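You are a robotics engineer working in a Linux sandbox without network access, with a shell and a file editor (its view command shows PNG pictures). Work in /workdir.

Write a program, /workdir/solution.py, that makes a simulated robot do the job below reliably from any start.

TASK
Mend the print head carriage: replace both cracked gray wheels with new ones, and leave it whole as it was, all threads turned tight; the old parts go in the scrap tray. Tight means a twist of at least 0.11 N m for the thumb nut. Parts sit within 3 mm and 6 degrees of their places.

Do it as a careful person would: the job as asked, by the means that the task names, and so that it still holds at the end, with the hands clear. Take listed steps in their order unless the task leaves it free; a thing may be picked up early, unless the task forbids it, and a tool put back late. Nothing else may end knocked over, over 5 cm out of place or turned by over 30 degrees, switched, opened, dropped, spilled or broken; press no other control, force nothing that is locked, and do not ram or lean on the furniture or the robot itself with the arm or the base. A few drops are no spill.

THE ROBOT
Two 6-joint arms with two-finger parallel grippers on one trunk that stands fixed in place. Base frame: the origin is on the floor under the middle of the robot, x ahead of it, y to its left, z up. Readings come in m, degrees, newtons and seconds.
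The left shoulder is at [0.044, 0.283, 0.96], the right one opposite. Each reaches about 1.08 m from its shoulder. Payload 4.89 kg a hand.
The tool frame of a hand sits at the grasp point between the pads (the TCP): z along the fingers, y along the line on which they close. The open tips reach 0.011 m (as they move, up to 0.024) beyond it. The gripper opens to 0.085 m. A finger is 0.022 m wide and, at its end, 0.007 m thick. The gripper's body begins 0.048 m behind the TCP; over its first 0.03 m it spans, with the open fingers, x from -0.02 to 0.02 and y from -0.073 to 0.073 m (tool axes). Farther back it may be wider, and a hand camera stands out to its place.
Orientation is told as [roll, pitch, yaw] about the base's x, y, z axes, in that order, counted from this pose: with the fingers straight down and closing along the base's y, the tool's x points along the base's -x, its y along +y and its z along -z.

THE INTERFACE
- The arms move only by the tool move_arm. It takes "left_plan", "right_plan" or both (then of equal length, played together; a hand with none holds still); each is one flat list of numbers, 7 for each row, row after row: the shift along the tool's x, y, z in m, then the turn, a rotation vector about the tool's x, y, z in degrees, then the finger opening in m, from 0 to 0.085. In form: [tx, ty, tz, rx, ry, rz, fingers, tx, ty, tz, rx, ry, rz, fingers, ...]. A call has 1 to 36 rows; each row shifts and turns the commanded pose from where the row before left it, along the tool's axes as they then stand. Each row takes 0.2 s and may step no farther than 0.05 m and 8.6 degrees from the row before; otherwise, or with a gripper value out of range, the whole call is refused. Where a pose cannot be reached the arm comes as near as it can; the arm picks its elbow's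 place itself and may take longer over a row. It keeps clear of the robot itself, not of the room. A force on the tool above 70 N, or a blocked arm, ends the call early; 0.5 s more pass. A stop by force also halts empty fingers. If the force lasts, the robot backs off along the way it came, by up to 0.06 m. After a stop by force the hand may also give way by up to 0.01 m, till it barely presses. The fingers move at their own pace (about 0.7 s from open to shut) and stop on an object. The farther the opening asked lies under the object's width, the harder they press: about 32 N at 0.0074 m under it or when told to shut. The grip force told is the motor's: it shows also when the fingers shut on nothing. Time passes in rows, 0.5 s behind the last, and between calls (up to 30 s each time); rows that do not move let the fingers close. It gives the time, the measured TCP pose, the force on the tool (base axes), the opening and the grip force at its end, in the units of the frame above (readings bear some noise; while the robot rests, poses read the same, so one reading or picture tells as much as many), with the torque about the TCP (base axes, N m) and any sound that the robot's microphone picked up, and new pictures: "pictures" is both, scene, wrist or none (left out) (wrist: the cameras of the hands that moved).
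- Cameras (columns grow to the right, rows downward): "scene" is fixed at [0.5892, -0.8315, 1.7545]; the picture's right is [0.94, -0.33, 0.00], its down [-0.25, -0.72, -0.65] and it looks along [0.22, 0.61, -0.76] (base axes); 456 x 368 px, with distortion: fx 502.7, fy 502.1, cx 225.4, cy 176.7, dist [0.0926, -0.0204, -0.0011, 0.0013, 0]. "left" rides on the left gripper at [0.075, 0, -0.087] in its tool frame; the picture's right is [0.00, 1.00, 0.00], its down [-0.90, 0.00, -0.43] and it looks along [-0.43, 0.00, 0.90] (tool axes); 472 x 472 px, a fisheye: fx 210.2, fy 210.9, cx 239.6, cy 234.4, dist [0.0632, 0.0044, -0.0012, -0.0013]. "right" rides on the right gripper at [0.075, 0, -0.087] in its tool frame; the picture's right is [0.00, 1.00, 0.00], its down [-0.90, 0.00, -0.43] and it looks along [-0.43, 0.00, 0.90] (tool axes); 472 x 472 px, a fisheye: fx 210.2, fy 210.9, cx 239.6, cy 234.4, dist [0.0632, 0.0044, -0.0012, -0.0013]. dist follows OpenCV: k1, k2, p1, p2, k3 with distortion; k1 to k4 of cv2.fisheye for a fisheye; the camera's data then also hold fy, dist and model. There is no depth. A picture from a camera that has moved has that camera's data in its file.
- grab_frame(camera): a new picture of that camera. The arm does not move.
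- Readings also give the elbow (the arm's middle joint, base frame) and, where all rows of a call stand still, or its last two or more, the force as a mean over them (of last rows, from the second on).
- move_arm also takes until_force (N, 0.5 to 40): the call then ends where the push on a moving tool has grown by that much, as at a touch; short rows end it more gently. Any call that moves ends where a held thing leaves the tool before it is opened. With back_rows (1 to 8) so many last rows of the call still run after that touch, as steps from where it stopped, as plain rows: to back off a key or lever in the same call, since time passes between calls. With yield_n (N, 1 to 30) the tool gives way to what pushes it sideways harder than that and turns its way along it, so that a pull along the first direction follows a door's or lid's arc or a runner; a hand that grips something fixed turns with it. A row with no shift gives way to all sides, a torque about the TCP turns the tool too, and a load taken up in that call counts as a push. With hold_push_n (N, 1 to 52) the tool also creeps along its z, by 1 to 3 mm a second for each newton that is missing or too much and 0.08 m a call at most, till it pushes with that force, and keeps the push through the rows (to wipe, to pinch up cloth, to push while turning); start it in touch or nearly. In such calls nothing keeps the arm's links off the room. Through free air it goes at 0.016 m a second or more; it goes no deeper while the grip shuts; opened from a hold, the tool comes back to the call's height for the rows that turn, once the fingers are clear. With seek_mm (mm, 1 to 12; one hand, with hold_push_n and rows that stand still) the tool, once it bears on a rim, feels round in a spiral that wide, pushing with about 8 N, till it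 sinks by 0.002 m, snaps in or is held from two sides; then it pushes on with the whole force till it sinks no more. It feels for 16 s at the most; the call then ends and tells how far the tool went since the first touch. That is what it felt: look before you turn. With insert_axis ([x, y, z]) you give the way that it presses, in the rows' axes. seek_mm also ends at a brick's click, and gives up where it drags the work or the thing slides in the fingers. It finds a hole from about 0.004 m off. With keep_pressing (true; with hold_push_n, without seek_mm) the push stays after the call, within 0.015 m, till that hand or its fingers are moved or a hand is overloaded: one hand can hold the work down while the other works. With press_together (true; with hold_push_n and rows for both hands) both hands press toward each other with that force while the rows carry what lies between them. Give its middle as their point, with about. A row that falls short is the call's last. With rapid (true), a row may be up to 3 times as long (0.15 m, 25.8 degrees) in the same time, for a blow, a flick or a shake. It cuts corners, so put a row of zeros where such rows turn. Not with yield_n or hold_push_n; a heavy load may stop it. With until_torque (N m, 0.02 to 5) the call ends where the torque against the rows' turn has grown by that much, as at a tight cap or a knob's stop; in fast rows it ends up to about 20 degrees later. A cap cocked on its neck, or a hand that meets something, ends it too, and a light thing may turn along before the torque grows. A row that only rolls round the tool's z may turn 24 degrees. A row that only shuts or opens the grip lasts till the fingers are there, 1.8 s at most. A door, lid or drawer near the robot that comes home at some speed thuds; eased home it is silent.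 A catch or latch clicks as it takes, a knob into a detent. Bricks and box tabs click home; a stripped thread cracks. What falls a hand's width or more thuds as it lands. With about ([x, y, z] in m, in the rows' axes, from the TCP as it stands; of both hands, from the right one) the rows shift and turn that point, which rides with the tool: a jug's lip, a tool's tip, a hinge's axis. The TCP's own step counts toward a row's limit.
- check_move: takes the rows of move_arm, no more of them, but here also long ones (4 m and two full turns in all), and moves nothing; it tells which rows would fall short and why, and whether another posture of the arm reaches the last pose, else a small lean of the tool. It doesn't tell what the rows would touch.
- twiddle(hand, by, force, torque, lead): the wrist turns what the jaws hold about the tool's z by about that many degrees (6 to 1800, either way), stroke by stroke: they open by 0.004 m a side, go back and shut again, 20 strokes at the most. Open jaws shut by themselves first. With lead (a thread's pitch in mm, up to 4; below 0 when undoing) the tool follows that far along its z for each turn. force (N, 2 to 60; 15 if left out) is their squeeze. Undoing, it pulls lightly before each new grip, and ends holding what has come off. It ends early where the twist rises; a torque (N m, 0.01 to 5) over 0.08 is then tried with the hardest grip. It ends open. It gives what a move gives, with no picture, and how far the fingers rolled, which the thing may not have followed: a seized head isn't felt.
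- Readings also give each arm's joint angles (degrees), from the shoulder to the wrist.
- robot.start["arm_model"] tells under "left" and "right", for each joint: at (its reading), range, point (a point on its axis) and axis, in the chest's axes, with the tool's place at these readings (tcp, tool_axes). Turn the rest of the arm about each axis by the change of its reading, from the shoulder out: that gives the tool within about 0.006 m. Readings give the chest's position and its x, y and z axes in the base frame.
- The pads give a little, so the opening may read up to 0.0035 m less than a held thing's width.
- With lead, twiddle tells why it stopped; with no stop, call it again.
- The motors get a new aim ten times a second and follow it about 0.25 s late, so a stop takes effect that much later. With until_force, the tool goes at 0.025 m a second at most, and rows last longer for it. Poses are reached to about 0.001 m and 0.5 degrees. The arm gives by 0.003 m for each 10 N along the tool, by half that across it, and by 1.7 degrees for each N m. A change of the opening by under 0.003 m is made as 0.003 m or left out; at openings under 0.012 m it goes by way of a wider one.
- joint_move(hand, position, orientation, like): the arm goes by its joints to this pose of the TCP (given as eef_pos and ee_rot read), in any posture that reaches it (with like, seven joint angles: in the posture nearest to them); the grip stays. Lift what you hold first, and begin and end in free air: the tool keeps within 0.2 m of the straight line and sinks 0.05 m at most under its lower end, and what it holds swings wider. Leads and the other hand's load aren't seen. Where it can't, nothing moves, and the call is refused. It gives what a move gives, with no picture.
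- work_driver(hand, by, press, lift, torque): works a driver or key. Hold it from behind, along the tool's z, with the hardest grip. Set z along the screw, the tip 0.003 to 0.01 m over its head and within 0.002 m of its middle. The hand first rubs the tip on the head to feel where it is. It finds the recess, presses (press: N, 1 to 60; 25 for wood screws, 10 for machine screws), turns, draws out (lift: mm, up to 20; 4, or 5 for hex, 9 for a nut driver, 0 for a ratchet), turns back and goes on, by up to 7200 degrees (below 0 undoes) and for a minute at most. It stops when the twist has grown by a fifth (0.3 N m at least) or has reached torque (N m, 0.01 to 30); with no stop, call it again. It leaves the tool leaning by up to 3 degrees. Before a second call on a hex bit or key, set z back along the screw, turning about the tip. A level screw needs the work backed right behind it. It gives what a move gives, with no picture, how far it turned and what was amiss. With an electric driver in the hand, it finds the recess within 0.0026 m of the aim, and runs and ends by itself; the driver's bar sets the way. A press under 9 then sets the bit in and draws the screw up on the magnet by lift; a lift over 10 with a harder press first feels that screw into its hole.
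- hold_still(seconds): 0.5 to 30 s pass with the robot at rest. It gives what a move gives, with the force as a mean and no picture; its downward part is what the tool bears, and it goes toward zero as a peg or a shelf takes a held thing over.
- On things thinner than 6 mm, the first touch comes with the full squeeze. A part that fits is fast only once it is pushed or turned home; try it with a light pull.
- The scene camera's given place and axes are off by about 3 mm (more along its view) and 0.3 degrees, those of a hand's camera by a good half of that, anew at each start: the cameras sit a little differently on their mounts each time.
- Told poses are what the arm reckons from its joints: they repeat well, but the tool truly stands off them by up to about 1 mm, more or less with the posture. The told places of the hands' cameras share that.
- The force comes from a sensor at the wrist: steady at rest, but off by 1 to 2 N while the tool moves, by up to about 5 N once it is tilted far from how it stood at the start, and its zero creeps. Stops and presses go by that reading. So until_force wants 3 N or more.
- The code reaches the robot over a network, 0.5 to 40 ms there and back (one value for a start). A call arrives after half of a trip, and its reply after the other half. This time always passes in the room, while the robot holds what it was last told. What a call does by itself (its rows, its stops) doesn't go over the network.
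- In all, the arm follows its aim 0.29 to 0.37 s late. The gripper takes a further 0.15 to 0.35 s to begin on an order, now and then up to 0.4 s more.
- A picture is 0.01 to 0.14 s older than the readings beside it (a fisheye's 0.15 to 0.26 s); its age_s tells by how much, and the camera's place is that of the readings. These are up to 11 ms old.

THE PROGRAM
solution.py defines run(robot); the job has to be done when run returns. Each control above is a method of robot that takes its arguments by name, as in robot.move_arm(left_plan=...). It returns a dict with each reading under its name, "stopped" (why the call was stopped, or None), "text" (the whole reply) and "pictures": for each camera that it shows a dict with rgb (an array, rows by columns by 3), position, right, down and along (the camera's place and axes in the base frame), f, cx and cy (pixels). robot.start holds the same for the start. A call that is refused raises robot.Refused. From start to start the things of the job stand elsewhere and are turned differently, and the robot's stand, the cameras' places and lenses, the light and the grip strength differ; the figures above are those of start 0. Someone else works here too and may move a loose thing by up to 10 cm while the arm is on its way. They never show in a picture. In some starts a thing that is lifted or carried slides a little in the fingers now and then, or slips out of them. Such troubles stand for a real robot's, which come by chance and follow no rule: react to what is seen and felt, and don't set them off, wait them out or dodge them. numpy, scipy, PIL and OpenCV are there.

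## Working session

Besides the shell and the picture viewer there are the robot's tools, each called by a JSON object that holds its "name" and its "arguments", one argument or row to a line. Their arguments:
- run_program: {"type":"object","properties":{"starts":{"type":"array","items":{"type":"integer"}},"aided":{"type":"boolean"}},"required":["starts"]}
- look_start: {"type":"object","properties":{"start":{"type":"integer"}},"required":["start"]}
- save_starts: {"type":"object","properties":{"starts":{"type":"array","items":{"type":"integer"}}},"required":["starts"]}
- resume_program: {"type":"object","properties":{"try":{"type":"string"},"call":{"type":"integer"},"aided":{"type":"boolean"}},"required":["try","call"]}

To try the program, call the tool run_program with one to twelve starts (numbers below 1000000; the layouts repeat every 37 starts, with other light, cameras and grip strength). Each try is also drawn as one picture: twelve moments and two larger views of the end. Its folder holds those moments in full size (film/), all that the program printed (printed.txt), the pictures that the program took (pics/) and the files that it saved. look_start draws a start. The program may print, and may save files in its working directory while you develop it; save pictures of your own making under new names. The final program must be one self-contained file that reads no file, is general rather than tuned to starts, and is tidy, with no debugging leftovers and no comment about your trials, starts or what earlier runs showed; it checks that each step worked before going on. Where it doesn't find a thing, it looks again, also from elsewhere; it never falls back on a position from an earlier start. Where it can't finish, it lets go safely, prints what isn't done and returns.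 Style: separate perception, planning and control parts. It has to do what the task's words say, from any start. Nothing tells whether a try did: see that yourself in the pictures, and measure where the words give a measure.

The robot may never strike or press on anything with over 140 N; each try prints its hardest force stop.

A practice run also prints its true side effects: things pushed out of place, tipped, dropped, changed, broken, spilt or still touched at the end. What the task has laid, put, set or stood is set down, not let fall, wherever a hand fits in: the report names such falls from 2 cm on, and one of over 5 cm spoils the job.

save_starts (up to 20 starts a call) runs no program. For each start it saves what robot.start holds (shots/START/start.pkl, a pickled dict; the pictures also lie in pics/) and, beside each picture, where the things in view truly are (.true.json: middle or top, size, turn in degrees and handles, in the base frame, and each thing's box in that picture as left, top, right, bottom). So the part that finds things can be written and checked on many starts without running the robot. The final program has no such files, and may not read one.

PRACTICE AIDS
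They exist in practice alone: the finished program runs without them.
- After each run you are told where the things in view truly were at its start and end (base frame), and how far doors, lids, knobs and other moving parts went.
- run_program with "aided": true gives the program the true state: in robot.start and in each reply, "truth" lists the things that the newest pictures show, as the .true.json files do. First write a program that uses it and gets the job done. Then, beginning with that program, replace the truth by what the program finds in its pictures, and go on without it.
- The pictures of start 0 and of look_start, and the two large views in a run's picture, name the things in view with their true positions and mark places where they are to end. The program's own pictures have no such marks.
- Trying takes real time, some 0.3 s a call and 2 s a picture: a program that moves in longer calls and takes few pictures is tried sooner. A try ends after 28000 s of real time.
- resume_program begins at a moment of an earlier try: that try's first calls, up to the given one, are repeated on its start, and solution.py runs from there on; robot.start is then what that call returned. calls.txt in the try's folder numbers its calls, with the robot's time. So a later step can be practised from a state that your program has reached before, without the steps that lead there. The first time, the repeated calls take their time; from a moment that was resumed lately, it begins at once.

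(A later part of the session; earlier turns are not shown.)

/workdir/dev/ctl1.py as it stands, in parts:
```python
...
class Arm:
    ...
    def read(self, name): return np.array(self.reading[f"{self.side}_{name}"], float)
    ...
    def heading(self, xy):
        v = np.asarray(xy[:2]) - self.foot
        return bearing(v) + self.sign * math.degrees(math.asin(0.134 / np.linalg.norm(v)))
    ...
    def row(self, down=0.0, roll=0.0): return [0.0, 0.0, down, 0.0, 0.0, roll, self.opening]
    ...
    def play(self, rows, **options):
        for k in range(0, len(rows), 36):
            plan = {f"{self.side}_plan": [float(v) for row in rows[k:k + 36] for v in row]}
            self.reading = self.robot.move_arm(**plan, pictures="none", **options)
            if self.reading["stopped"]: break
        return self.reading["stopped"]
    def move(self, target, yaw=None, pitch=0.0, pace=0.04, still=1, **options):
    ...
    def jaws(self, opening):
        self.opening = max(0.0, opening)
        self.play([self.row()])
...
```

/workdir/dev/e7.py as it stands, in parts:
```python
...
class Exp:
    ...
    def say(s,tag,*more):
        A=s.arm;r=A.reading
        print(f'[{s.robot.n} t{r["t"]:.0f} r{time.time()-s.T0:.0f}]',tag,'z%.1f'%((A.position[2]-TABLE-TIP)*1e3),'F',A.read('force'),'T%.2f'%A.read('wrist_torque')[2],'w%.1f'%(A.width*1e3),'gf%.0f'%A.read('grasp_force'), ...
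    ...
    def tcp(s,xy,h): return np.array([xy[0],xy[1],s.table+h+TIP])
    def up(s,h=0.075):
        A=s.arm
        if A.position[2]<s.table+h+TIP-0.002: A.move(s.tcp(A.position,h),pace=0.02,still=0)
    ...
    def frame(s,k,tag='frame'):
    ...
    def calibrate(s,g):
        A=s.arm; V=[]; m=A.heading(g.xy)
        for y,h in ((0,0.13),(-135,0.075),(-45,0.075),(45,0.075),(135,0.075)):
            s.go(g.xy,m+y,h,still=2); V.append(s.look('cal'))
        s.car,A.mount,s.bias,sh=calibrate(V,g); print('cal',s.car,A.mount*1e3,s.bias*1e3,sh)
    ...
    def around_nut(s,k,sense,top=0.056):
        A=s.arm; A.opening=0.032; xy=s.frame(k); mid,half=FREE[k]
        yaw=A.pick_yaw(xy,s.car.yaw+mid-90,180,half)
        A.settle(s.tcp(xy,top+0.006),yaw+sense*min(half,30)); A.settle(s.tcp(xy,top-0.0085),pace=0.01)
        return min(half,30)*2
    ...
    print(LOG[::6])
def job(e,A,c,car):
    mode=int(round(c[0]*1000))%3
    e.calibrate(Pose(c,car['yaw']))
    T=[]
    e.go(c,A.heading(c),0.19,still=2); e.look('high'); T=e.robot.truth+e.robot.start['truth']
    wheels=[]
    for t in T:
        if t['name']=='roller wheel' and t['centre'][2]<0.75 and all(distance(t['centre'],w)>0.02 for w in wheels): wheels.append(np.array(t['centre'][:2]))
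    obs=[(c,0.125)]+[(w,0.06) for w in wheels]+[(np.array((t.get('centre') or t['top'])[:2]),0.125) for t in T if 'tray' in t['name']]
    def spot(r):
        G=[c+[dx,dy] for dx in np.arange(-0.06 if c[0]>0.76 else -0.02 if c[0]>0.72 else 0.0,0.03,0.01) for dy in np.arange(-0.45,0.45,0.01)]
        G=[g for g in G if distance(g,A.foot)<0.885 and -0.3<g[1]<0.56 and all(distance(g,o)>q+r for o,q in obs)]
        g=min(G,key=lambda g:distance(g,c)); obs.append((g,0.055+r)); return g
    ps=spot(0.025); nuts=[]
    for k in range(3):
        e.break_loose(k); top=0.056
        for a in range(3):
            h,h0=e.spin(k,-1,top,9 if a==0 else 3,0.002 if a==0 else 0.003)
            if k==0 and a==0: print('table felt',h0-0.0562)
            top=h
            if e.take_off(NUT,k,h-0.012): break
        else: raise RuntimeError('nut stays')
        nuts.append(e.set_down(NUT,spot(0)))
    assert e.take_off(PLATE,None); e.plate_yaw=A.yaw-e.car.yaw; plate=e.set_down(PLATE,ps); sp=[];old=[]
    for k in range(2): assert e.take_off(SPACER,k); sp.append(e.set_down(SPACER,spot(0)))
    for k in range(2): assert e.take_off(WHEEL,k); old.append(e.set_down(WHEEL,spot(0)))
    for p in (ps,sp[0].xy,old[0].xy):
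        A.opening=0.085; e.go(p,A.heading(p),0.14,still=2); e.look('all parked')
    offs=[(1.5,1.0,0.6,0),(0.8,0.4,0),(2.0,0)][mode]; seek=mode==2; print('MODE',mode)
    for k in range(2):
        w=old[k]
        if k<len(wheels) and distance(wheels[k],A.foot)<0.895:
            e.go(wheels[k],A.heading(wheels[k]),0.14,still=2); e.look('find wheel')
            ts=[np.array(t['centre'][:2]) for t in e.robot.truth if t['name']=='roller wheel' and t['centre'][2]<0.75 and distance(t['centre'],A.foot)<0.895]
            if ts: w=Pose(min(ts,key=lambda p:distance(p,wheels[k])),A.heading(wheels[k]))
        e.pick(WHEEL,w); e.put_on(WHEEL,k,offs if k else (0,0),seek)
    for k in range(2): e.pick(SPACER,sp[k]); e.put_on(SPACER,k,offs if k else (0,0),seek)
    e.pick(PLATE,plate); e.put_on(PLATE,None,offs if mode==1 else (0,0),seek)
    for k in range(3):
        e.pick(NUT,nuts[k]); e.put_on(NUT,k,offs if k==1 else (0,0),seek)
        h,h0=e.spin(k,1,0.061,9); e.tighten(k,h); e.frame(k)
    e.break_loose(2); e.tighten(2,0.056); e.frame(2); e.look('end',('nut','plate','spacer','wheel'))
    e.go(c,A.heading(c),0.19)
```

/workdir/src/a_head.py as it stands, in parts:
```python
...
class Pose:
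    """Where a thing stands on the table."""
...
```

```bash
cd /workdir; for s in 1 3 16 21 9; do echo == $s; sed -e 's/stopped in row \([0-9]*\).*got [0-9.]*/STOP\1/; s/stopped in row \([0-9]*\).*measured one/TQ\1/' runs/009_start$s/printed.txt | grep -A3 -e 'pushed' | grep -e ' pushed' -e turned -e frame | cut -c1-100 | sed 's/^\[[^]]*\]//' | paste -sd' ' | sed 's/ pushed/\npushed/g; s/  */ /g' ; done; grep -h -e INSERT -e SEEK -e 'after seek' runs/009_start16/printed.txt | sed -e 's/stopped in row \([0-9]*\).*got [0-9.]*/STOP\1/; s/stopped in row \([0-9]*\).*measured one/TQ\1/' | cut -c1-150;  grep -h -m2 -A22 'SEEK' runs/009_start9/printed.txt | grep -v -e ^left -e ^right | head -5
```

```text
== 1

pushed z46.5 F [-3.9 1.3 17.3] T0.02 w25.1 gf29 turned z45.9 F [-2.4 -0.4 16.9] T-0.02 w25.1 gf29 frame moved [1.43 0.19] 1.59 share 0.72 
pushed z47.7 F [-2.7 3.2 19.6] T0.01 w25.1 gf29 turned z46.1 F [-4.7 0.1 16.4] T-0.03 w25.1 gf29 frame moved [ 2.77 -0.17] 0.08 share 0.79 
pushed z46.4 F [-4.7 0.9 19.2] T0.00 w26.1 gf29 turned z43.0 F [-1.2 -1.2 11.2] T-0.14 w25.1 gf29 frame moved [-0.95 3.96] 16.20 share 0.07
== 3

pushed z46.2 F [-6.3 2.2 18.8] T-0.04 w25.3 gf25 turned z45.6 F [-4.6 -1.2 18.1] T-0.02 w25.3 gf25 frame moved [0.77 0.31] 1.37 share 0.71 
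pushed z46.7 F [-4.4 1.7 19.7] T0.04 w25.3 gf25 turned z45.3 F [-3.1 -0.9 17.3] T-0.05 w25.3 gf25 frame moved [0.79 1.14] 2.85 share 0.72 
pushed z46.5 F [-2.3 3. 19.4] T0.01 w25.9 gf25 turned z43.7 F [-0.3 1.4 13. ] T-0.04 w25.3 gf25 frame moved [-1.4 -0.48] -1.20 share 0.88
== 16

pushed z48.0 F [-4. 1.9 18.7] T0.02 w25.2 gf36 turned z48.4 F [ 1.3 0.2 17.5] T-0.02 w25.2 gf36 frame moved [-1.95 0.3 ] -0.04 share 0.68 
pushed z47.5 F [-4.4 2.1 18.6] T0.00 w25.2 gf35 turned z47.5 F [ 3.7 -0.2 17. ] T-0.03 w25.2 gf36 frame moved [-0.79 -0.7 ] 1.13 share 0.72 
pushed z47.8 F [-5.1 2.3 19.6] T0.00 w26.0 gf36 turned z47.9 F [-5.1 2.3 19.3] T-0.03 w26.0 gf36 frame moved [ 0.34 -1.31] 1.06 share 0.88 
pushed z49.4 F [-4.6 1.6 17.7] T0.01 w25.2 gf36 turned z49.0 F [-3.9 -0.1 16.4] T0.04 w25.2 gf36 59.7 
pushed z49.7 F [-4.6 2.2 17. ] T0.02 w25.2 gf36 turned z49.7 F [0.1 0.8 1. ] T-0.01 w25.2 gf36 TQ13 31.2 frame moved [3.28 1.02] -6.14 share 0.84 
pushed z48.8 F [-4.9 1.9 18.4] T-0.01 w26.0 gf36 turned z48.9 F [-0.6 0.5 0.9] T-0.07 w26.0 gf36 TQ2 0.5 frame moved [-0.78 0.8 ] -2.00 share 0.77
== 21

pushed z48.0 F [-3.7 1. 19.2] T0.02 w25.3 gf34 turned z48.0 F [-0.8 -1.1 18.8] T-0.02 w25.3 gf33 frame moved [-0.74 0.32] -0.03 share 0.70 
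pushed z47.1 F [-5.1 0.7 19. ] T-0.01 w25.3 gf33 turned z47.1 F [-1.5 -0.8 18.5] T-0.04 w25.3 gf33 frame moved [-0.18 -0.7 ] 0.57 share 0.78 
pushed z47.9 F [-5.1 1.5 20.3] T0.01 w26.0 gf34 turned z47.9 F [-2.4 1.6 19.3] T-0.01 w26.0 gf34 frame moved [-1.13 -0.83] 0.30 share 0.87
== 9

pushed z47.1 F [-4.9 1. 18.5] T0.00 w25.2 gf37 turned z47.3 F [-0.9 2. 18.2] T-0.01 w25.2 gf37 frame moved [-2.08 -1.01] -0.65 share 0.70 
pushed z47.3 F [-4.8 0.6 19.8] T0.02 w25.2 gf36 turned z46.6 F [ 1.1 3.3 17.2] T-0.02 w25.2 gf37 frame moved [-0.14 -1. ] 2.17 share 0.75 
pushed z47.5 F [-5.4 0.8 19.4] T0.00 w26.0 gf36 turned z44.4 F [ 0.1 1.7 13.8] T0.01 w25.2 gf37 frame moved [-1.03 -2.59] 0.34 share 0.88 
pushed z36.3 F [-3.1 -0.2 24.4] T0.06 w25.6 gf37 turned z36.4 F [0.4 0.9 2.3] T-0.10 w25.6 gf37 TQ2 0.5 frame moved [-2.67 -5.33] 0.48 share 0.86 
pushed z48.2 F [-4.7 1.3 19.1] T0.02 w26.0 gf37 turned z46.7 F [ 0.4 0.3 -0.5] T0.00 w26.0 gf37 TQ18 47.1 frame moved [ 0.45 -1.06] 0.16 share 0.75 
pushed z48.2 F [-5.5 1.4 19.4] T0.03 w26.0 gf37 turned z47.2 F [ 0.4 0.3 -0.4] T-0.01 w26.0 gf37 TQ19 48.9 frame moved [ 1.91 -1.33] -4.55 share 0.71 frame moved [0.18 0. ] -0.03 share 0.71 
pushed z47.3 F [-4.7 1.6 17.6] T0.02 w25.2 gf37 turned z46.8 F [ 1.5 0.7 15.8] T-0.25 w25.2 gf37 frame moved [-4.26 3.09] 14.93 share 0.70 
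pushed z47.5 F [-5.1 1.7 19.2] T0.03 w26.0 gf37 turned z46.7 F [-0.3 1.1 0.6] T0.05 w26.0 gf36 TQ18 47.9 frame moved [ 2.01 -1.7 ] -6.14 share 0.71
[381 t580 r1411] INSERT wheel z21.0 F [-0.6 -0.2  1.1] T-0.01 w23.1 gf36 STOP16off 0 [-0.  0.] under 19.0 seat 19.0
[412 t612 r1447] INSERT wheel z60.9 F [-0.8  0.   0.4] T0.02 w23.1 gf28 STOP3off 2.0 [-1.49 -1.34] under 58.9 seat 19.0
[413 t620 r1463] SEEK z21.7 F [0.1 0.3 0.2] T0.01 w23.1 gf29 TQ2 [0.11 1.34]
[415 t623 r1468] after seek z21.7 F [0.3 0.4 0.4] T0.01 w23.1 gf29 STOP2under 19.7
[445 t653 r1498] INSERT spacer z60.5 F [-0.2  0.1  0.6] T0.00 w11.2 gf28 STOP4off 0 [ 0. -0.] under 58.5 seat 30.0
[446 t658 r1510] SEEK z32.2 F [-0.1  0.8  0.8] T0.00 w11.2 gf26 TQ2 [0.86 1.41]
[448 t661 r1516] after seek z32.2 F [-0.4  0.6  0.6] T0.00 w11.2 gf27 STOP2under 30.2
[476 t690 r1544] INSERT spacer z60.1 F [-0.4  0.3  0.5] T0.01 w11.2 gf26 STOP4off 2.0 [ 0.93 -1.77] under 58.1 seat 30.0
[477 t698 r1567] SEEK z31.2 F [0.2 0.5 0.9] T0.00 w11.2 gf28 TQ2 [ 3.51 -2.16]
[479 t700 r1574] after seek z31.3 F [0.5 0.3 0.7] T0.00 w11.2 gf27 STOP1under 29.3
[509 t732 r1603] INSERT plate z48.7 F [-0.1  0.3  0.4] T0.01 w14.0 gf32 STOP9off 0 [-0.  0.] under 41.7 seat 41.0
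[539 t761 r1631] INSERT nut z59.5 F [-0.1  0.9 -0.4] T0.00 w25.6 gf36 STOP5off 0 [0. 0.] under 57.0 seat 49.0
[540 t779 r1705] SEEK z51.9 F [-2.3 -2.6  8.3] T-0.03 w25.6 gf35  [-0.86  0.37]
[542 t781 r1718] after seek z52.0 F [-0.4 -0.8  0.1] T0.01 w25.6 gf35 STOP2under 49.5
[624 t911 r2090] INSERT nut z59.9 F [-0.6  0.5 -0.3] T0.01 w25.2 gf32 STOP4off 2.0 [1.5  1.33] under 57.4 seat 49.0
[625 t915 r2108] SEEK z51.9 F [ 0.4  0.3 -0.2] T0.03 w25.2 gf32 TQ2 [0.95 0.02]
[627 t917 r2122] after seek z51.9 F [-0.2  0.9  0.2] T0.02 w25.2 gf32 STOP2under 49.4
[710 t1064 r2507] INSERT nut z48.4 F [-0.3  0.7 -0.2] T0.01 w14.8 gf0  off 0 [-0.  0.] under -1.0 seat 49.0
[464 t683 r1409] SEEK z20.7 F [2.1 1.1 6. ] T0.01 w11.2 gf29  [-0.5  -1.05]
t: 683.0

[466 t686 r1417] after seek z25.1 F [-0.1  0.6 -1.7] T0.00 w11.2 gf28  under -1.0
    truth [('brass', 0.763, 0.261, 0.754, 0), ('alumi', 0.755, 0.475, 0.745, 0), ('alumi', 0.809, 0.23, 0.764, 0), ('brass', 0.764, 0.211, 0.754, 0), ('alumi', 0.764, 0.212, 0.775, 0)]
```

```bash
cd /workdir; cat > dev/pk.py <<'E'
import pickle,sys,numpy as np,cv2
from PIL import Image
def load(f):
    P=[]
    with open(f,'rb') as h:
        while True:
            try: P.append(pickle.load(h))
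            except EOFError: return P
def sheet(ims,n,out='dev/m.png'):
    ims=list(ims)
    while len(ims)%n: ims.append(np.zeros_like(ims[0]))
    Image.fromarray(np.vstack([np.hstack(ims[k:k+n]) for k in range(0,len(ims),n)])).save(out)
def crop(p,box=(160,150,320,310),sc=2):
    im=cv2.resize(p['pic']['rgb'][box[1]:box[3],box[0]:box[2]],None,fx=sc,fy=sc,interpolation=cv2.INTER_CUBIC)
    cv2.putText(im,f"{p['call']} {p['tag']}",(3,14),0,0.45,(255,255,0),1); return im
E
python - <<'E'
import sys; sys.path.insert(0,'/workdir/dev')
from pk import *
import os; os.chdir('/workdir')
P=load('runs/009_start16/pics.pks')
S=[p for p in P if 395<=p['call']<=512 and p['tag'].split()[0] in('hover','picked','above','seated','put')]
sheet([crop(p) for p in S][:20],5)
for p in S: 
    if p['tag'] in('put spacer','above spacer','put plate','above plate','seated spacer'): print(p['call'],p['tag'],p['pos'],[(t['centre'],t['tilt']) for t in p['truth'] if 'alum' in t['name']])
E
```

```text
444 above spacer [0.7878, 0.0291, 0.8287] [([0.787, 0.028, 0.808], 1), ([0.745, 0.054, 0.775], 0)]
449 seated spacer [0.7886, 0.0308, 0.7967] [([0.788, 0.029, 0.776], 1), ([0.745, 0.053, 0.775], 0)]
452 put spacer [0.789, 0.0306, 0.8394] [([0.788, 0.029, 0.775], 0), ([0.745, 0.053, 0.775], 0)]
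475 above spacer [0.7836, 0.0821, 0.8278] [([0.783, 0.081, 0.807], 0), ([0.788, 0.029, 0.775], 0), ([0.745, 0.053, 0.775], 0)]
480 seated spacer [0.7867, 0.0819, 0.7958] [([0.786, 0.081, 0.775], 1), ([0.791, 0.034, 0.775], 0), ([0.748, 0.058, 0.775], 0)]
483 put spacer [0.7867, 0.0819, 0.8392] [([0.773, 0.071, 0.756], 90), ([0.791, 0.034, 0.775], 0), ([0.748, 0.058, 0.775], 0)]
508 above plate [0.778, 0.0605, 0.8342] [([0.748, 0.058, 0.775], 0)]
```

View /workdir/dev/m.png

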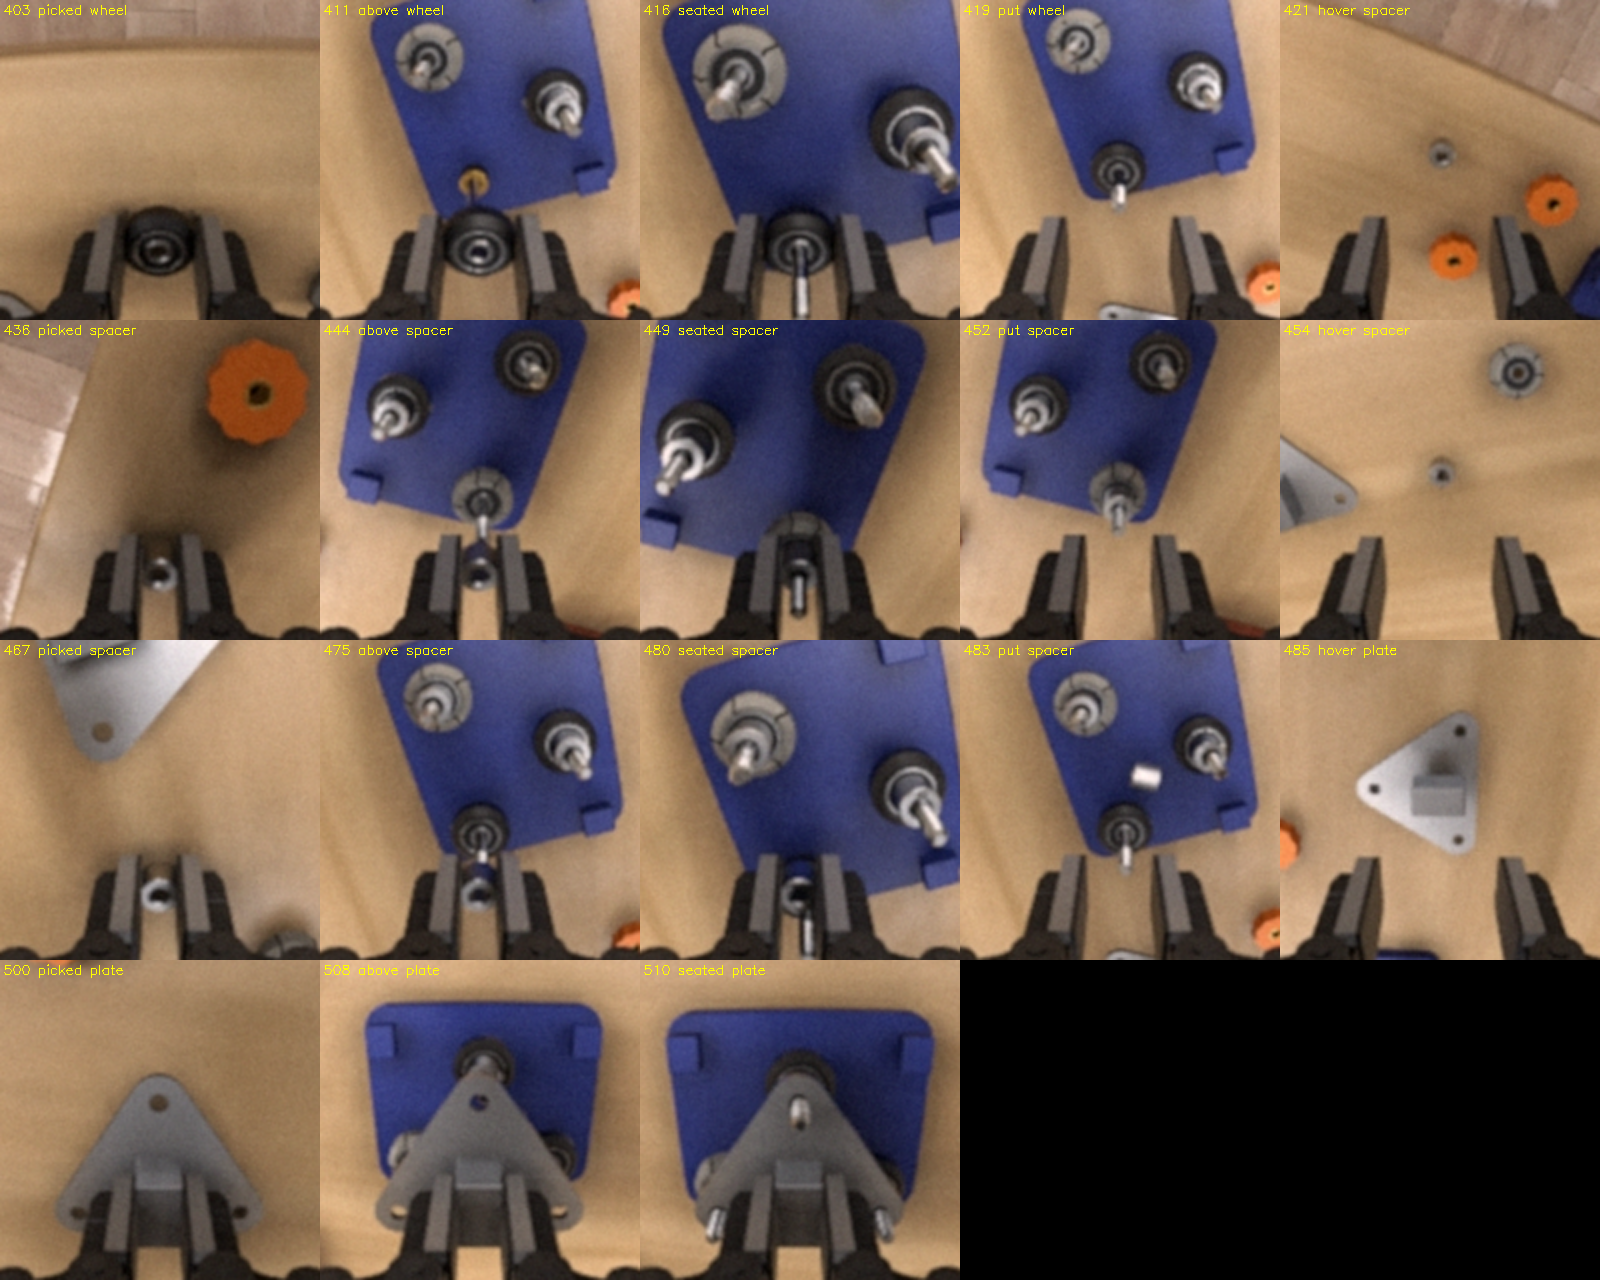

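```bash
cd /workdir; python - <<'E'
s=open('dev/e7.py').read()
s=s[:s.index('def job(')]
s+='''
def job(e,A,c,car):
    if c[1]>0.243 and c[0]>0.78: return noise(e,A,c)
    e.calibrate(Pose(c,car['yaw']))
    for k in range(3):
        arc=e.around_nut(k,-1); A.jaws(0.0); e.say('grip')
        A.play([A.row(down=0.004)]*2+[A.row()]*2); e.say('pushed'); y0=A.yaw; o=[]
        for d in [-1]*6+[-2]*4+[-4]*3+[4]*3+[2]*4+[1]*10:
            A.play([A.row(roll=d)]+[A.row()]*2); o.append('%.1f:%.2f'%(A.yaw-y0,A.read('wrist_torque')[2]))
        print(' '.join(o)); e.say('end'); A.play([A.row(down=-0.008)]); A.jaws(0.032); e.up(); e.frame(k)
        arc=e.around_nut(k,-1); A.jaws(0.0); e.say('grip')
        A.play([A.row(down=0.004)]*2+[A.row()]*2); y0=A.yaw; o=[]
        for d in [-1]*8+[-2]*3:
            A.play([A.row(roll=d)]+[A.row()]*2); o.append('%.1f:%.2f'%(A.yaw-y0,A.read('wrist_torque')[2]))
        print(' '.join(o)); e.say('end'); A.play([A.row(down=-0.008)]); A.jaws(0.032); e.up(); e.frame(k)
def noise(e,A,c):
    A.move(e.tcp(c,0.12),A.heading(c)); p0=A.position; g=A.opening
    def test(name,plans,**k):
        o=[]
        for rows in plans:
            A.play([[*r,g] for r in rows],**k); o.append(np.r_[(A.position-p0)*1e3,A.read('ee_rot')[:2],A.yaw-A.heading(c)])
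        print(name); print(np.array(o).T)
    z=[0]*6; D=lambda d:[0,0,d,0,0,0]; X=lambda d:[0,d,0,0,0,0]; Rz=lambda d:[0,0,0,0,0,d]
    test('zero',[[z]]*5)
    test('0.1mm',[[X(1e-4)],[X(-1e-4)]]*5)
    test('0.5mm',[[X(5e-4)],[X(-5e-4)]]*5)
    test('2mm z',[[D(2e-3)],[D(-2e-3)]]*5)
    test('2mm z + 3 still',[[D(2e-3),z,z,z],[D(-2e-3),z,z,z]]*5)
    test('there and back 10',[[D(1e-2),D(-1e-2),z]]*8)
    test('roll 1',[[Rz(1),z],[Rz(-1),z]]*4)
    test('roll 48',[[Rz(24),Rz(24),z],[Rz(-24),Rz(-24),z]]*4)
    test('until',[[D(2e-3),z],[D(-2e-3),z]]*4,until_force=5)
    test('0.01mm',[[X(1e-5)],[X(-1e-5)]]*4)
    test('hold',[[z]]*2,yield_n=10)
'''
open('dev/e8.py','w').write(s)
E
cat src/a_head.py src/b_see.py dev/ctl1.py dev/e8.py > solution.py; python -c "import solution"
```

```text
(no output)
```

{"name": "run_program", "arguments": {
  "starts": [9,3],
  "aided": true
}}

```text
start 9: the program ran to its end; ended at 97 s after 89 calls; force stops 0; side effects: none; picture: runs/010_start9/film.png
truly, at the start (base frame, m): print head carriage middle [0.786, 0.245, 0.769], turned -44.0 degrees; brass spacer middle [0.78, 0.279, 0.754], turned -44.0 degrees; roller wheel middle [0.695, 0.081, 0.745], turned -169.0 degrees; aluminum spacer middle [0.78, 0.279, 0.775], turned -44.0 degrees; roller wheel middle [0.773, 0.378, 0.745], turned -26.0 degrees; brass spacer middle [0.772, 0.23, 0.754], turned -44.0 degrees; roller wheel middle [0.772, 0.23, 0.764], turned -44.0 degrees; aluminum spacer middle [0.772, 0.23, 0.775], turned -44.0 degrees; front plate middle [0.786, 0.245, 0.79], turned -44.0 degrees; thumb nut middle [0.78, 0.279, 0.79], turned -44.0 degrees; thumb nut middle [0.82, 0.24, 0.79], turned -44.0 degrees; thumb nut middle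 [0.772, 0.23, 0.79], turned -44.0 degrees; cracked gray wheel middle [0.78, 0.279, 0.764], turned -44.0 degrees; cracked gray wheel middle [0.82, 0.24, 0.764], turned -44.0 degrees; scrap tray inside top [0.79, -0.09, 0.744], turned -90.0 degrees; scrap tray middle [0.79, -0.09, 0.751], turned -90.0 degrees
truly, at the end (base frame, m): print head carriage middle [0.786, 0.245, 0.769], turned -44.0 degrees; brass spacer middle [0.78, 0.279, 0.754], turned -44.0 degrees; roller wheel middle [0.695, 0.081, 0.745], turned -169.0 degrees; aluminum spacer middle [0.78, 0.279, 0.775], turned -44.0 degrees; roller wheel middle [0.773, 0.378, 0.745], turned -26.0 degrees; brass spacer middle [0.772, 0.23, 0.754], turned -44.0 degrees; roller wheel middle [0.772, 0.23, 0.764], turned -44.0 degrees; aluminum spacer middle [0.772, 0.23, 0.775], turned -44.0 degrees; front plate middle [0.786, 0.245, 0.79], turned -44.0 degrees; thumb nut middle [0.78, 0.279, 0.79], turned -44.0 degrees; thumb nut middle [0.82, 0.24, 0.79], turned -44.0 degrees; thumb nut middle [0.772, 0.23, 0.79], turned -44.0 degrees; cracked gray wheel middle [0.78, 0.279, 0.764], turned -44.0 degrees; cracked gray wheel middle [0.82, 0.24, 0.764], turned -44.0 degrees; scrap tray inside top [0.79, -0.09, 0.744], turned -90.0 degrees; leaflet middle [1.055, 0.226, 0.873], turned -71.0 degrees
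02 0.02 0.02 0.02 0.02 0.02 0.02 0.02]]
2mm z
[[ 0.9   0.9   0.7   0.7   0.8   0.7   0.9   0.8   0.5   0.9 ]
 [-0.1   0.    0.   -0.1  -0.2  -0.1   0.    0.   -0.1  -0.2 ]
 [-1.3   0.8  -1.4   0.8  -1.6   0.9  -1.4   0.8  -1.5   0.8 ]
 [ 0.    0.    0.    0.    0.    0.    0.    0.    0.    0.  ]
 [ 0.2   0.2   0.2   0.2   0.2   0.2   0.2   0.2   0.2   0.2 ]
 [ 0.02  0.02  0.02  0.02  0.02  0.02  0.02  0.02  0.02  0.02]]
2mm z + 3 still
[[ 0.9   0.9   0.8   0.9   0.5   0.9   0.7   0.8   0.8   0.9 ]
 [-0.1   0.2   0.1  -0.2  -0.1  -0.2   0.1   0.1   0.    0.2 ]
 [-1.3   0.7  -1.1   0.6  -1.2   0.9  -1.1   1.1  -1.    0.9 ]
 [ 0.    0.    0.    0.    0.    0.    0.    0.    0.    0.  ]
 [ 0.2   0.2   0.2   0.2   0.2   0.2   0.2   0.2   0.2   0.2 ]
 [ 0.02  0.02  0.02  0.02  0.02  0.02  0.02  0.02  0.02  0.02]]
there and back 10
[[0.8  0.8  0.6  0.4  0.5  0.4  0.2  0.3 ]
 [0.2  0.3  0.3  0.3  0.4  0.4  0.3  0.4 ]
 [0.6  0.7  0.7  0.6  0.9  0.5  0.3  0.7 ]
 [0.   0.   0.   0.   0.   0.   0.   0.  ]
 [0.2  0.2  0.2  0.2  0.2  0.2  0.2  0.2 ]
 [0.02 0.02 0.02 0.02 0.02 0.02 0.02 0.02]]
roll 1
[[ 0.4   0.4   0.4   0.4   0.4   0.4   0.4   0.4 ]
 [ 0.5   0.5   0.5   0.5   0.5   0.5   0.5   0.5 ]
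 [ 1.1   1.1   1.    1.1   1.1   1.1   1.1   1.1 ]
 [ 0.    0.    0.    0.    0.    0.    0.    0.  ]
 [ 0.2   0.2   0.2   0.2   0.2   0.2   0.2   0.2 ]
 [-0.98  0.02 -1.08 -0.08 -1.08 -0.08 -1.18 -0.18]]
roll 48
[[  0.4    0.7    0.7    0.6    0.6    0.6    0.6    0.5 ]
 [  0.6    0.2    0.2    0.2    0.3    0.3    0.3    0.3 ]
 [  1.1    0.5    0.5    0.5    0.5    0.5    0.5    0.5 ]
 [ -0.1    0.     0.     0.    -0.1    0.    -0.1    0.  ]
 [  0.2    0.2    0.1    0.1    0.1    0.1    0.1    0.1 ]
 [-47.88   0.12 -47.98   0.12 -47.98  -0.08 -47.98  -0.08]]
until
[[ 0.6   0.4   0.5   0.5   0.5   0.4   0.4   0.4 ]
 [ 0.3   0.2   0.1   0.2   0.2   0.3   0.4   0.6 ]
 [-1.6   0.5  -1.6   0.4  -1.9   0.5  -1.5   0.4 ]
 [ 0.    0.    0.    0.    0.    0.    0.    0.  ]
 [ 0.1   0.1   0.1   0.1   0.1   0.1   0.1   0.1 ]
 [-0.18 -0.18 -0.18 -0.18 -0.18 -0.18 -0.18 -0.18]]
0.01mm
[[ 0.4   0.4   0.4   0.4   0.4   0.3   0.4   0.4 ]
 [ 0.5   0.5   0.6   0.6   0.5   0.5   0.6   0.6 ]
 [ 0.3   0.3   0.3   0.3   0.3   0.3   0.3   0.3 ]
 [ 0.    0.    0.    0.    0.    0.    0.    0.  ]
 [ 0.1   0.1   0.1   0.1   0.1   0.1   0.1   0.1 ]
 [-0.18 -0.18 -0.18 -0.18 -0.18 -0.18 -0.18 -0.18]]
hold
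[[ 0.4   0.3 ]
 [ 0.6   0.5 ]
 [ 0.3   0.3 ]
 [ 0.    0.  ]
 [ 0.1   0.1 ]
 [-0.18 -0.18]]
[]

start 3: the program ran to its end; ended at 292 s after 234 calls; force stops 0; side effects: none; picture: runs/010_start3/film.png
truly, at the start (base frame, m): print head carriage middle [0.66, 0.13, 0.769], turned -61.0 degrees; brass spacer middle [0.664, 0.164, 0.754], turned -61.0 degrees; roller wheel middle [0.81, 0.269, 0.745], turned 52.0 degrees; roller wheel middle [0.633, 0.395, 0.745], turned -95.0 degrees; aluminum spacer middle [0.691, 0.115, 0.775], turned -61.0 degrees; roller wheel middle [0.642, 0.12, 0.764], turned -61.0 degrees; aluminum spacer middle [0.642, 0.12, 0.775], turned -61.0 degrees; front plate middle [0.66, 0.13, 0.79], turned -61.0 degrees; thumb nut middle [0.664, 0.164, 0.79], turned -61.0 degrees; thumb nut middle [0.691, 0.115, 0.79], turned -61.0 degrees; thumb nut middle [0.642, 0.12, 0.79], turned -61.0 degrees; cracked gray wheel middle [0.664, 0.164, 0.764], turned -61.0 degrees; cracked gray wheel middle [0.691, 0.115, 0.764], turned -61.0 degrees; scrap tray inside top [0.79, -0.14, 0.744], turned -90.0 degrees; scrap tray middle [0.79, -0.14, 0.751], turned -90.0 degrees
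truly, at the end (base frame, m): print head carriage middle [0.656, 0.127, 0.769], turned -77.0 degrees; roller wheel middle [0.81, 0.269, 0.745], turned 52.0 degrees; brass spacer middle [0.681, 0.105, 0.754], turned -77.0 degrees; roller wheel middle [0.633, 0.395, 0.745], turned -95.0 degrees; aluminum spacer middle [0.681, 0.105, 0.775], turned -78.0 degrees; brass spacer middle [0.636, 0.123, 0.754], turned -77.0 degrees; roller wheel middle [0.636, 0.123, 0.764], turned -77.0 degrees; aluminum spacer middle [0.636, 0.123, 0.775], turned -78.0 degrees; front plate middle [0.655, 0.127, 0.79], turned -77.0 degrees; thumb nut middle [0.669, 0.159, 0.791], turned -69.0 degrees; thumb nut middle [0.682, 0.104, 0.791], turned -67.0 degrees; thumb nut middle [0.636, 0.123, 0.79], turned -77.0 degrees; cracked gray wheel middle [0.669, 0.159, 0.764], turned -77.0 degrees; cracked gray wheel middle [0.681, 0.105, 0.764], turned -77.0 degrees; scrap tray inside top [0.79, -0.14, 0.744], turned -90.0 degrees; scrap tray middle [0.79, -0.14, 0.751], turned -90.0 degrees
.1:-0.07 22.3:0.09 18.5:0.12 14.4:0.13 12.5:0.16 10.4:0.16 8.7:0.15 6.4:0.17 5.4:0.13 4.7:0.17 3.5:0.16 2.5:0.18 1.8:0.16 0.5:0.17 -0.6:0.18 -1.3:0.18 -2.5:0.15 -3.2:0.16
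[53 t68 r368] end z45.2 F [ 0.4  2.3 11.2] T0.16 w25.3 gf25 
    frame moved [0.43 0.2 ] -3.08 share 0.71
    frame moved [0.05 0.17] 0.12 share 0.70
[69 t86 r396] grip z47.9 F [-0.4 -0.3 -0.6] T0.01 w25.3 gf24 
0.5:-0.11 1.4:-0.15 2.2:-0.16 3.4:-0.17 4.5:-0.20 5.1:-0.19 6.4:-0.16 7.0:-0.17 9.4:-0.19 11.5:-0.15 13.2:-0.15
[81 t102 r514] end z47.0 F [-0.9  1.7 14. ] T-0.15 w25.3 gf25 
    frame moved [-0.69 -0.83] 2.38 share 0.72
    frame moved [-0.19 -0.01] -0.16 share 0.63
[97 t120 r536] grip z48.2 F [0.4 0.2 0.4] T0.00 w25.3 gf25 
[98 t121 r547] pushed z48.1 F [-3.8  1.5 17.6] T-0.01 w25.3 gf25 
0.7:-0.10 1.7:-0.09 2.4:-0.18 3.5:-0.16 4.7:-0.20 5.4:-0.16 7.5:-0.17 9.7:-0.19 11.3:-0.18 13.6:-0.16 17.6:-0.15 21.6:-0.11 25.8:-0.09 22.2:0.09 18.0:0.05 14.3:0.13 12.2:0.15 10.5:0.16 8.2:0.07 6.4:0.15 5.2:0.19 4.3:0.17 3.6:0.16 2.2:0.17 1.5:0.14 0.2:0.16 -0.6:0.17 -1.6:0.15 -2.8:0.19 -3.6:0.12
[128 t159 r836] end z45.2 F [ 1.8 -0.9 12.2] T0.12 w25.3 gf25 
    frame moved [-3.04  0.87] -2.82 share 0.64
    frame moved [-0.06  0.1 ] 0.07 share 0.65
[144 t177 r868] grip z48.5 F [ 0.6 -0.1  0.6] T0.00 w25.3 gf25 
0.9:-0.08 1.7:-0.11 2.8:-0.14 3.7:-0.16 4.9:-0.19 5.6:-0.17 6.8:-0.16 7.7:-0.19 9.4:-0.18 11.7:-0.19 13.8:-0.17
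[156 t192 r990] end z46.8 F [ 0.5 -0.8 14.8] T-0.17 w25.3 gf25 
    frame moved [0.11 0.14] 2.42 share 0.66
    frame moved [ 0.02 -0.06] 0.13 share 0.71
[170 t209 r1017] grip z47.5 F [0.5 0.2 0.4] T0.00 w25.9 gf25 
[171 t210 r1029] pushed z47.3 F [-3.9  1.7 18. ] T0.01 w25.9 gf25 
0.9:-0.06 1.8:-0.08 2.6:-0.13 3.7:-0.11 4.7:-0.07 5.6:-0.10 7.8:-0.10 9.8:-0.05 11.6:-0.10 13.9:-0.16 17.7:-0.18 21.7:-0.18 25.6:-0.16 22.3:0.16 18.6:0.17 14.3:0.17 12.6:0.20 10.4:0.17 8.3:0.21 6.4:0.19 5.3:0.21 4.3:0.21 3.6:0.18 2.4:0.18 1.3:0.18 0.3:0.21 -0.3:0.17 -1.5:0.21 -2.6:0.17 -3.7:0.19
[201 t248 r1319] end z44.2 F [ 0.   0.5 11. ] T0.19 w25.3 gf25 
    frame moved [ 0.08 -4.59] -16.00 share 0.71
    frame moved [0.34 0.11] -0.08 share 0.70
[217 t268 r1350] grip z47.0 F [0.7 0.7 0.8] T0.00 w25.9 gf25 
0.6:-0.06 1.4:-0.11 2.2:-0.12 3.6:-0.11 4.4:-0.12 5.5:-0.11 6.6:-0.10 7.6:-0.09 9.5:-0.10 11.5:-0.10 13.3:-0.17
[229 t284 r1465] end z44.2 F [ 0.8 -1.1 10.1] T-0.17 w25.3 gf24 
    frame moved [-1.67  1.42] 0.86 share 0.70
[('settle', 4, [-0.34, 0.06, 0.6]), ('settle', 4, [0.05, -0.43, -0.4])]
```

```bash
cd /workdir; head -c 2500 runs/010_start9/printed.txt; echo; echo ======; head -c 2400 runs/010_start3/printed.txt
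```

```text
zero
[[0.1  0.1  0.1  0.1  0.1 ]
 [0.1  0.1  0.1  0.1  0.1 ]
 [0.3  0.3  0.3  0.3  0.3 ]
 [0.   0.   0.   0.   0.  ]
 [0.2  0.2  0.2  0.2  0.2 ]
 [0.02 0.02 0.02 0.02 0.02]]
0.1mm
[[0.1  0.1  0.1  0.1  0.1  0.1  0.1  0.1  0.1  0.1 ]
 [0.1  0.1  0.1  0.1  0.1  0.1  0.1  0.1  0.1  0.1 ]
 [0.3  0.3  0.3  0.3  0.3  0.3  0.3  0.3  0.3  0.3 ]
 [0.   0.   0.   0.   0.   0.   0.   0.   0.   0.  ]
 [0.2  0.2  0.2  0.2  0.2  0.2  0.2  0.2  0.2  0.2 ]
 [0.02 0.02 0.02 0.02 0.02 0.02 0.02 0.02 0.02 0.02]]
0.5mm
[[0.1  0.1  0.1  0.1  0.1  0.1  0.1  0.1  0.1  0.1 ]
 [0.1  0.1  0.1  0.1  0.1  0.1  0.1  0.1  0.1  0.1 ]
 [0.3  0.3  0.3  0.3  0.3  0.3  0.3  0.3  0.3  0.3 ]
 [0.   0.   0.   0.   0.   0.   0.   0.   0.   0.  ]
 [0.2  0.2  0.2  0.2  0.2  0.2  0.2  0.2  0.2  0.2 ]
 [0.02 0.02 0.02 0.02 0.02 0.02 0.02 0.02 0.02 0.02]]
2mm z
[[ 0.9   0.9   0.7   0.7   0.8   0.7   0.9   0.8   0.5   0.9 ]
 [-0.1   0.    0.   -0.1  -0.2  -0.1   0.    0.   -0.1  -0.2 ]
 [-1.3   0.8  -1.4   0.8  -1.6   0.9  -1.4   0.8  -1.5   0.8 ]
 [ 0.    0.    0.    0.    0.    0.    0.    0.    0.    0.  ]
 [ 0.2   0.2   0.2   0.2   0.2   0.2   0.2   0.2   0.2   0.2 ]
 [ 0.02  0.02  0.02  0.02  0.02  0.02  0.02  0.02  0.02  0.02]]
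2mm z + 3 still
[[ 0.9   0.9   0.8   0.9   0.5   0.9   0.7   0.8   0.8   0.9 ]
 [-0.1   0.2   0.1  -0.2  -0.1  -0.2   0.1   0.1   0.    0.2 ]
 [-1.3   0.7  -1.1   0.6  -1.2   0.9  -1.1   1.1  -1.    0.9 ]
 [ 0.    0.    0.    0.    0.    0.    0.    0.    0.    0.  ]
 [ 0.2   0.2   0.2   0.2   0.2   0.2   0.2   0.2   0.2   0.2 ]
 [ 0.02  0.02  0.02  0.02  0.02  0.02  0.02  0.02  0.02  0.02]]
there and back 10
[[0.8  0.8  0.6  0.4  0.5  0.4  0.2  0.3 ]
 [0.2  0.3  0.3  0.3  0.4  0.4  0.3  0.4 ]
 [0.6  0.7  0.7  0.6  0.9  0.5  0.3  0.7 ]
 [0.   0.   0.   0.   0.   0.   0.   0.  ]
 [0.2  0.2  0.2  0.2  0.2  0.2  0.2  0.2 ]
 [0.02 0.02 0.02 0.02 0.02 0.02 0.02 0.02]]
roll 1
[[ 0.4   0.4   0.4   0.4   0.4   0.4   0.4   0.4 ]
 [ 0.5   0.5   0.5   0.5   0.5   0.5   0.5   0.5 ]
 [ 1.1   1.1   1.    1.1   1.1   1.1   1.1   1.1 ]
 [ 0.    0.    0.    0.    0.    0.    0.    0.  ]
 [ 0.2   0.2   0.2   0.2   0.2   0.2   0.2   0.2 ]
 [-0.98  0.02 -1.08 -0.08 -1.08 -0.08 -1.18 -0.18]]
roll 48
[[  0.4    0.7    0.7    0.6    0.6    0.6    0.6    0.5 ]
 [  0.6    0.2    0.2    0.2    0.3    0.3    0.3    0.3 ]
 [  1.1    0.5    0.5    0.5    0.5    0.5    0.5    0.5 ]
 [ -0.1    0.     0.     0.    -0.1    0.    -0.1    0.  ]
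 [  0.2    0.2    0.1    0.1    0.1    0.1    0.1    0.1 ]
 [
======
cal Pose(xy=array([0.66, 0.13]), yaw=np.float64(-60.90095749892527)) [ 0.95  1.05  1.12 -1.84  2.33  0.61] [0.17 0.12] 0.8832831476485884
    frame moved [ 0.03 -0.22] 0.05 share 0.71
[22 t28 r26] grip z46.7 F [ 0.2  0.1 -0.1] T0.00 w25.3 gf25 
[23 t30 r37] pushed z46.6 F [-3.5  1.5 16.3] T-0.01 w25.3 gf25 
0.7:-0.12 1.7:-0.15 2.9:-0.18 3.6:-0.16 4.9:-0.17 5.5:-0.17 7.8:-0.15 9.6:-0.18 11.9:-0.16 13.7:-0.13 17.9:-0.13 22.0:-0.10 26.1:-0.07 22.3:0.09 18.5:0.12 14.4:0.13 12.5:0.16 10.4:0.16 8.7:0.15 6.4:0.17 5.4:0.13 4.7:0.17 3.5:0.16 2.5:0.18 1.8:0.16 0.5:0.17 -0.6:0.18 -1.3:0.18 -2.5:0.15 -3.2:0.16
[53 t68 r368] end z45.2 F [ 0.4  2.3 11.2] T0.16 w25.3 gf25 
    frame moved [0.43 0.2 ] -3.08 share 0.71
    frame moved [0.05 0.17] 0.12 share 0.70
[69 t86 r396] grip z47.9 F [-0.4 -0.3 -0.6] T0.01 w25.3 gf24 
0.5:-0.11 1.4:-0.15 2.2:-0.16 3.4:-0.17 4.5:-0.20 5.1:-0.19 6.4:-0.16 7.0:-0.17 9.4:-0.19 11.5:-0.15 13.2:-0.15
[81 t102 r514] end z47.0 F [-0.9  1.7 14. ] T-0.15 w25.3 gf25 
    frame moved [-0.69 -0.83] 2.38 share 0.72
    frame moved [-0.19 -0.01] -0.16 share 0.63
[97 t120 r536] grip z48.2 F [0.4 0.2 0.4] T0.00 w25.3 gf25 
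[98 t121 r547] pushed z48.1 F [-3.8  1.5 17.6] T-0.01 w25.3 gf25 
0.7:-0.10 1.7:-0.09 2.4:-0.18 3.5:-0.16 4.7:-0.20 5.4:-0.16 7.5:-0.17 9.7:-0.19 11.3:-0.18 13.6:-0.16 17.6:-0.15 21.6:-0.11 25.8:-0.09 22.2:0.09 18.0:0.05 14.3:0.13 12.2:0.15 10.5:0.16 8.2:0.07 6.4:0.15 5.2:0.19 4.3:0.17 3.6:0.16 2.2:0.17 1.5:0.14 0.2:0.16 -0.6:0.17 -1.6:0.15 -2.8:0.19 -3.6:0.12
[128 t159 r836] end z45.2 F [ 1.8 -0.9 12.2] T0.12 w25.3 gf25 
    frame moved [-3.04  0.87] -2.82 share 0.64
    frame moved [-0.06  0.1 ] 0.07 share 0.65
[144 t177 r868] grip z48.5 F [ 0.6 -0.1  0.6] T0.00 w25.3 gf25 
0.9:-0.08 1.7:-0.11 2.8:-0.14 3.7:-0.16 4.9:-0.19 5.6:-0.17 6.8:-0.16 7.7:-0.19 9.4:-0.18 11.7:-0.19 13.8:-0.17
[156 t192 r990] end z46.8 F [ 0.5 -0.8 14.8] T-0.17 w25.3 gf25 
    frame moved [0.11 0.14] 2.42 share 0.66
    frame moved [ 0.02 -0.06] 0.13 share 0.71
[170 t209 r1017] grip z47.5 F [0.5 0.2 0.4] T0.00 w25.9 gf25 
[171 t210 r1029] pushed z47.3 F [-3.9  1.7 18. ] T0.01 w25.9 gf25 
0.9:-0.06 1.8:-0.08 2.6:-0.13 3.7:-0.11 4.7:-0.07 5.6:-0.10 7.8:-0.10 9.8:-0.05 11.6:-0.10 13.9:-0.16 17.7:-0.18 21.7:-0.18 25.6:-0.16 22.3:0.16 18.6:0.17 14.3:0.17 12.6:0.20 10.4:0.17 8.3:0.21 6.4:0.19 5.3:0.21 4.3:0.21 3.6:0.18 2.4:0.18 1.3:0.18 0.3:0.21 -0.3:0.17 -1.5:0.21
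```

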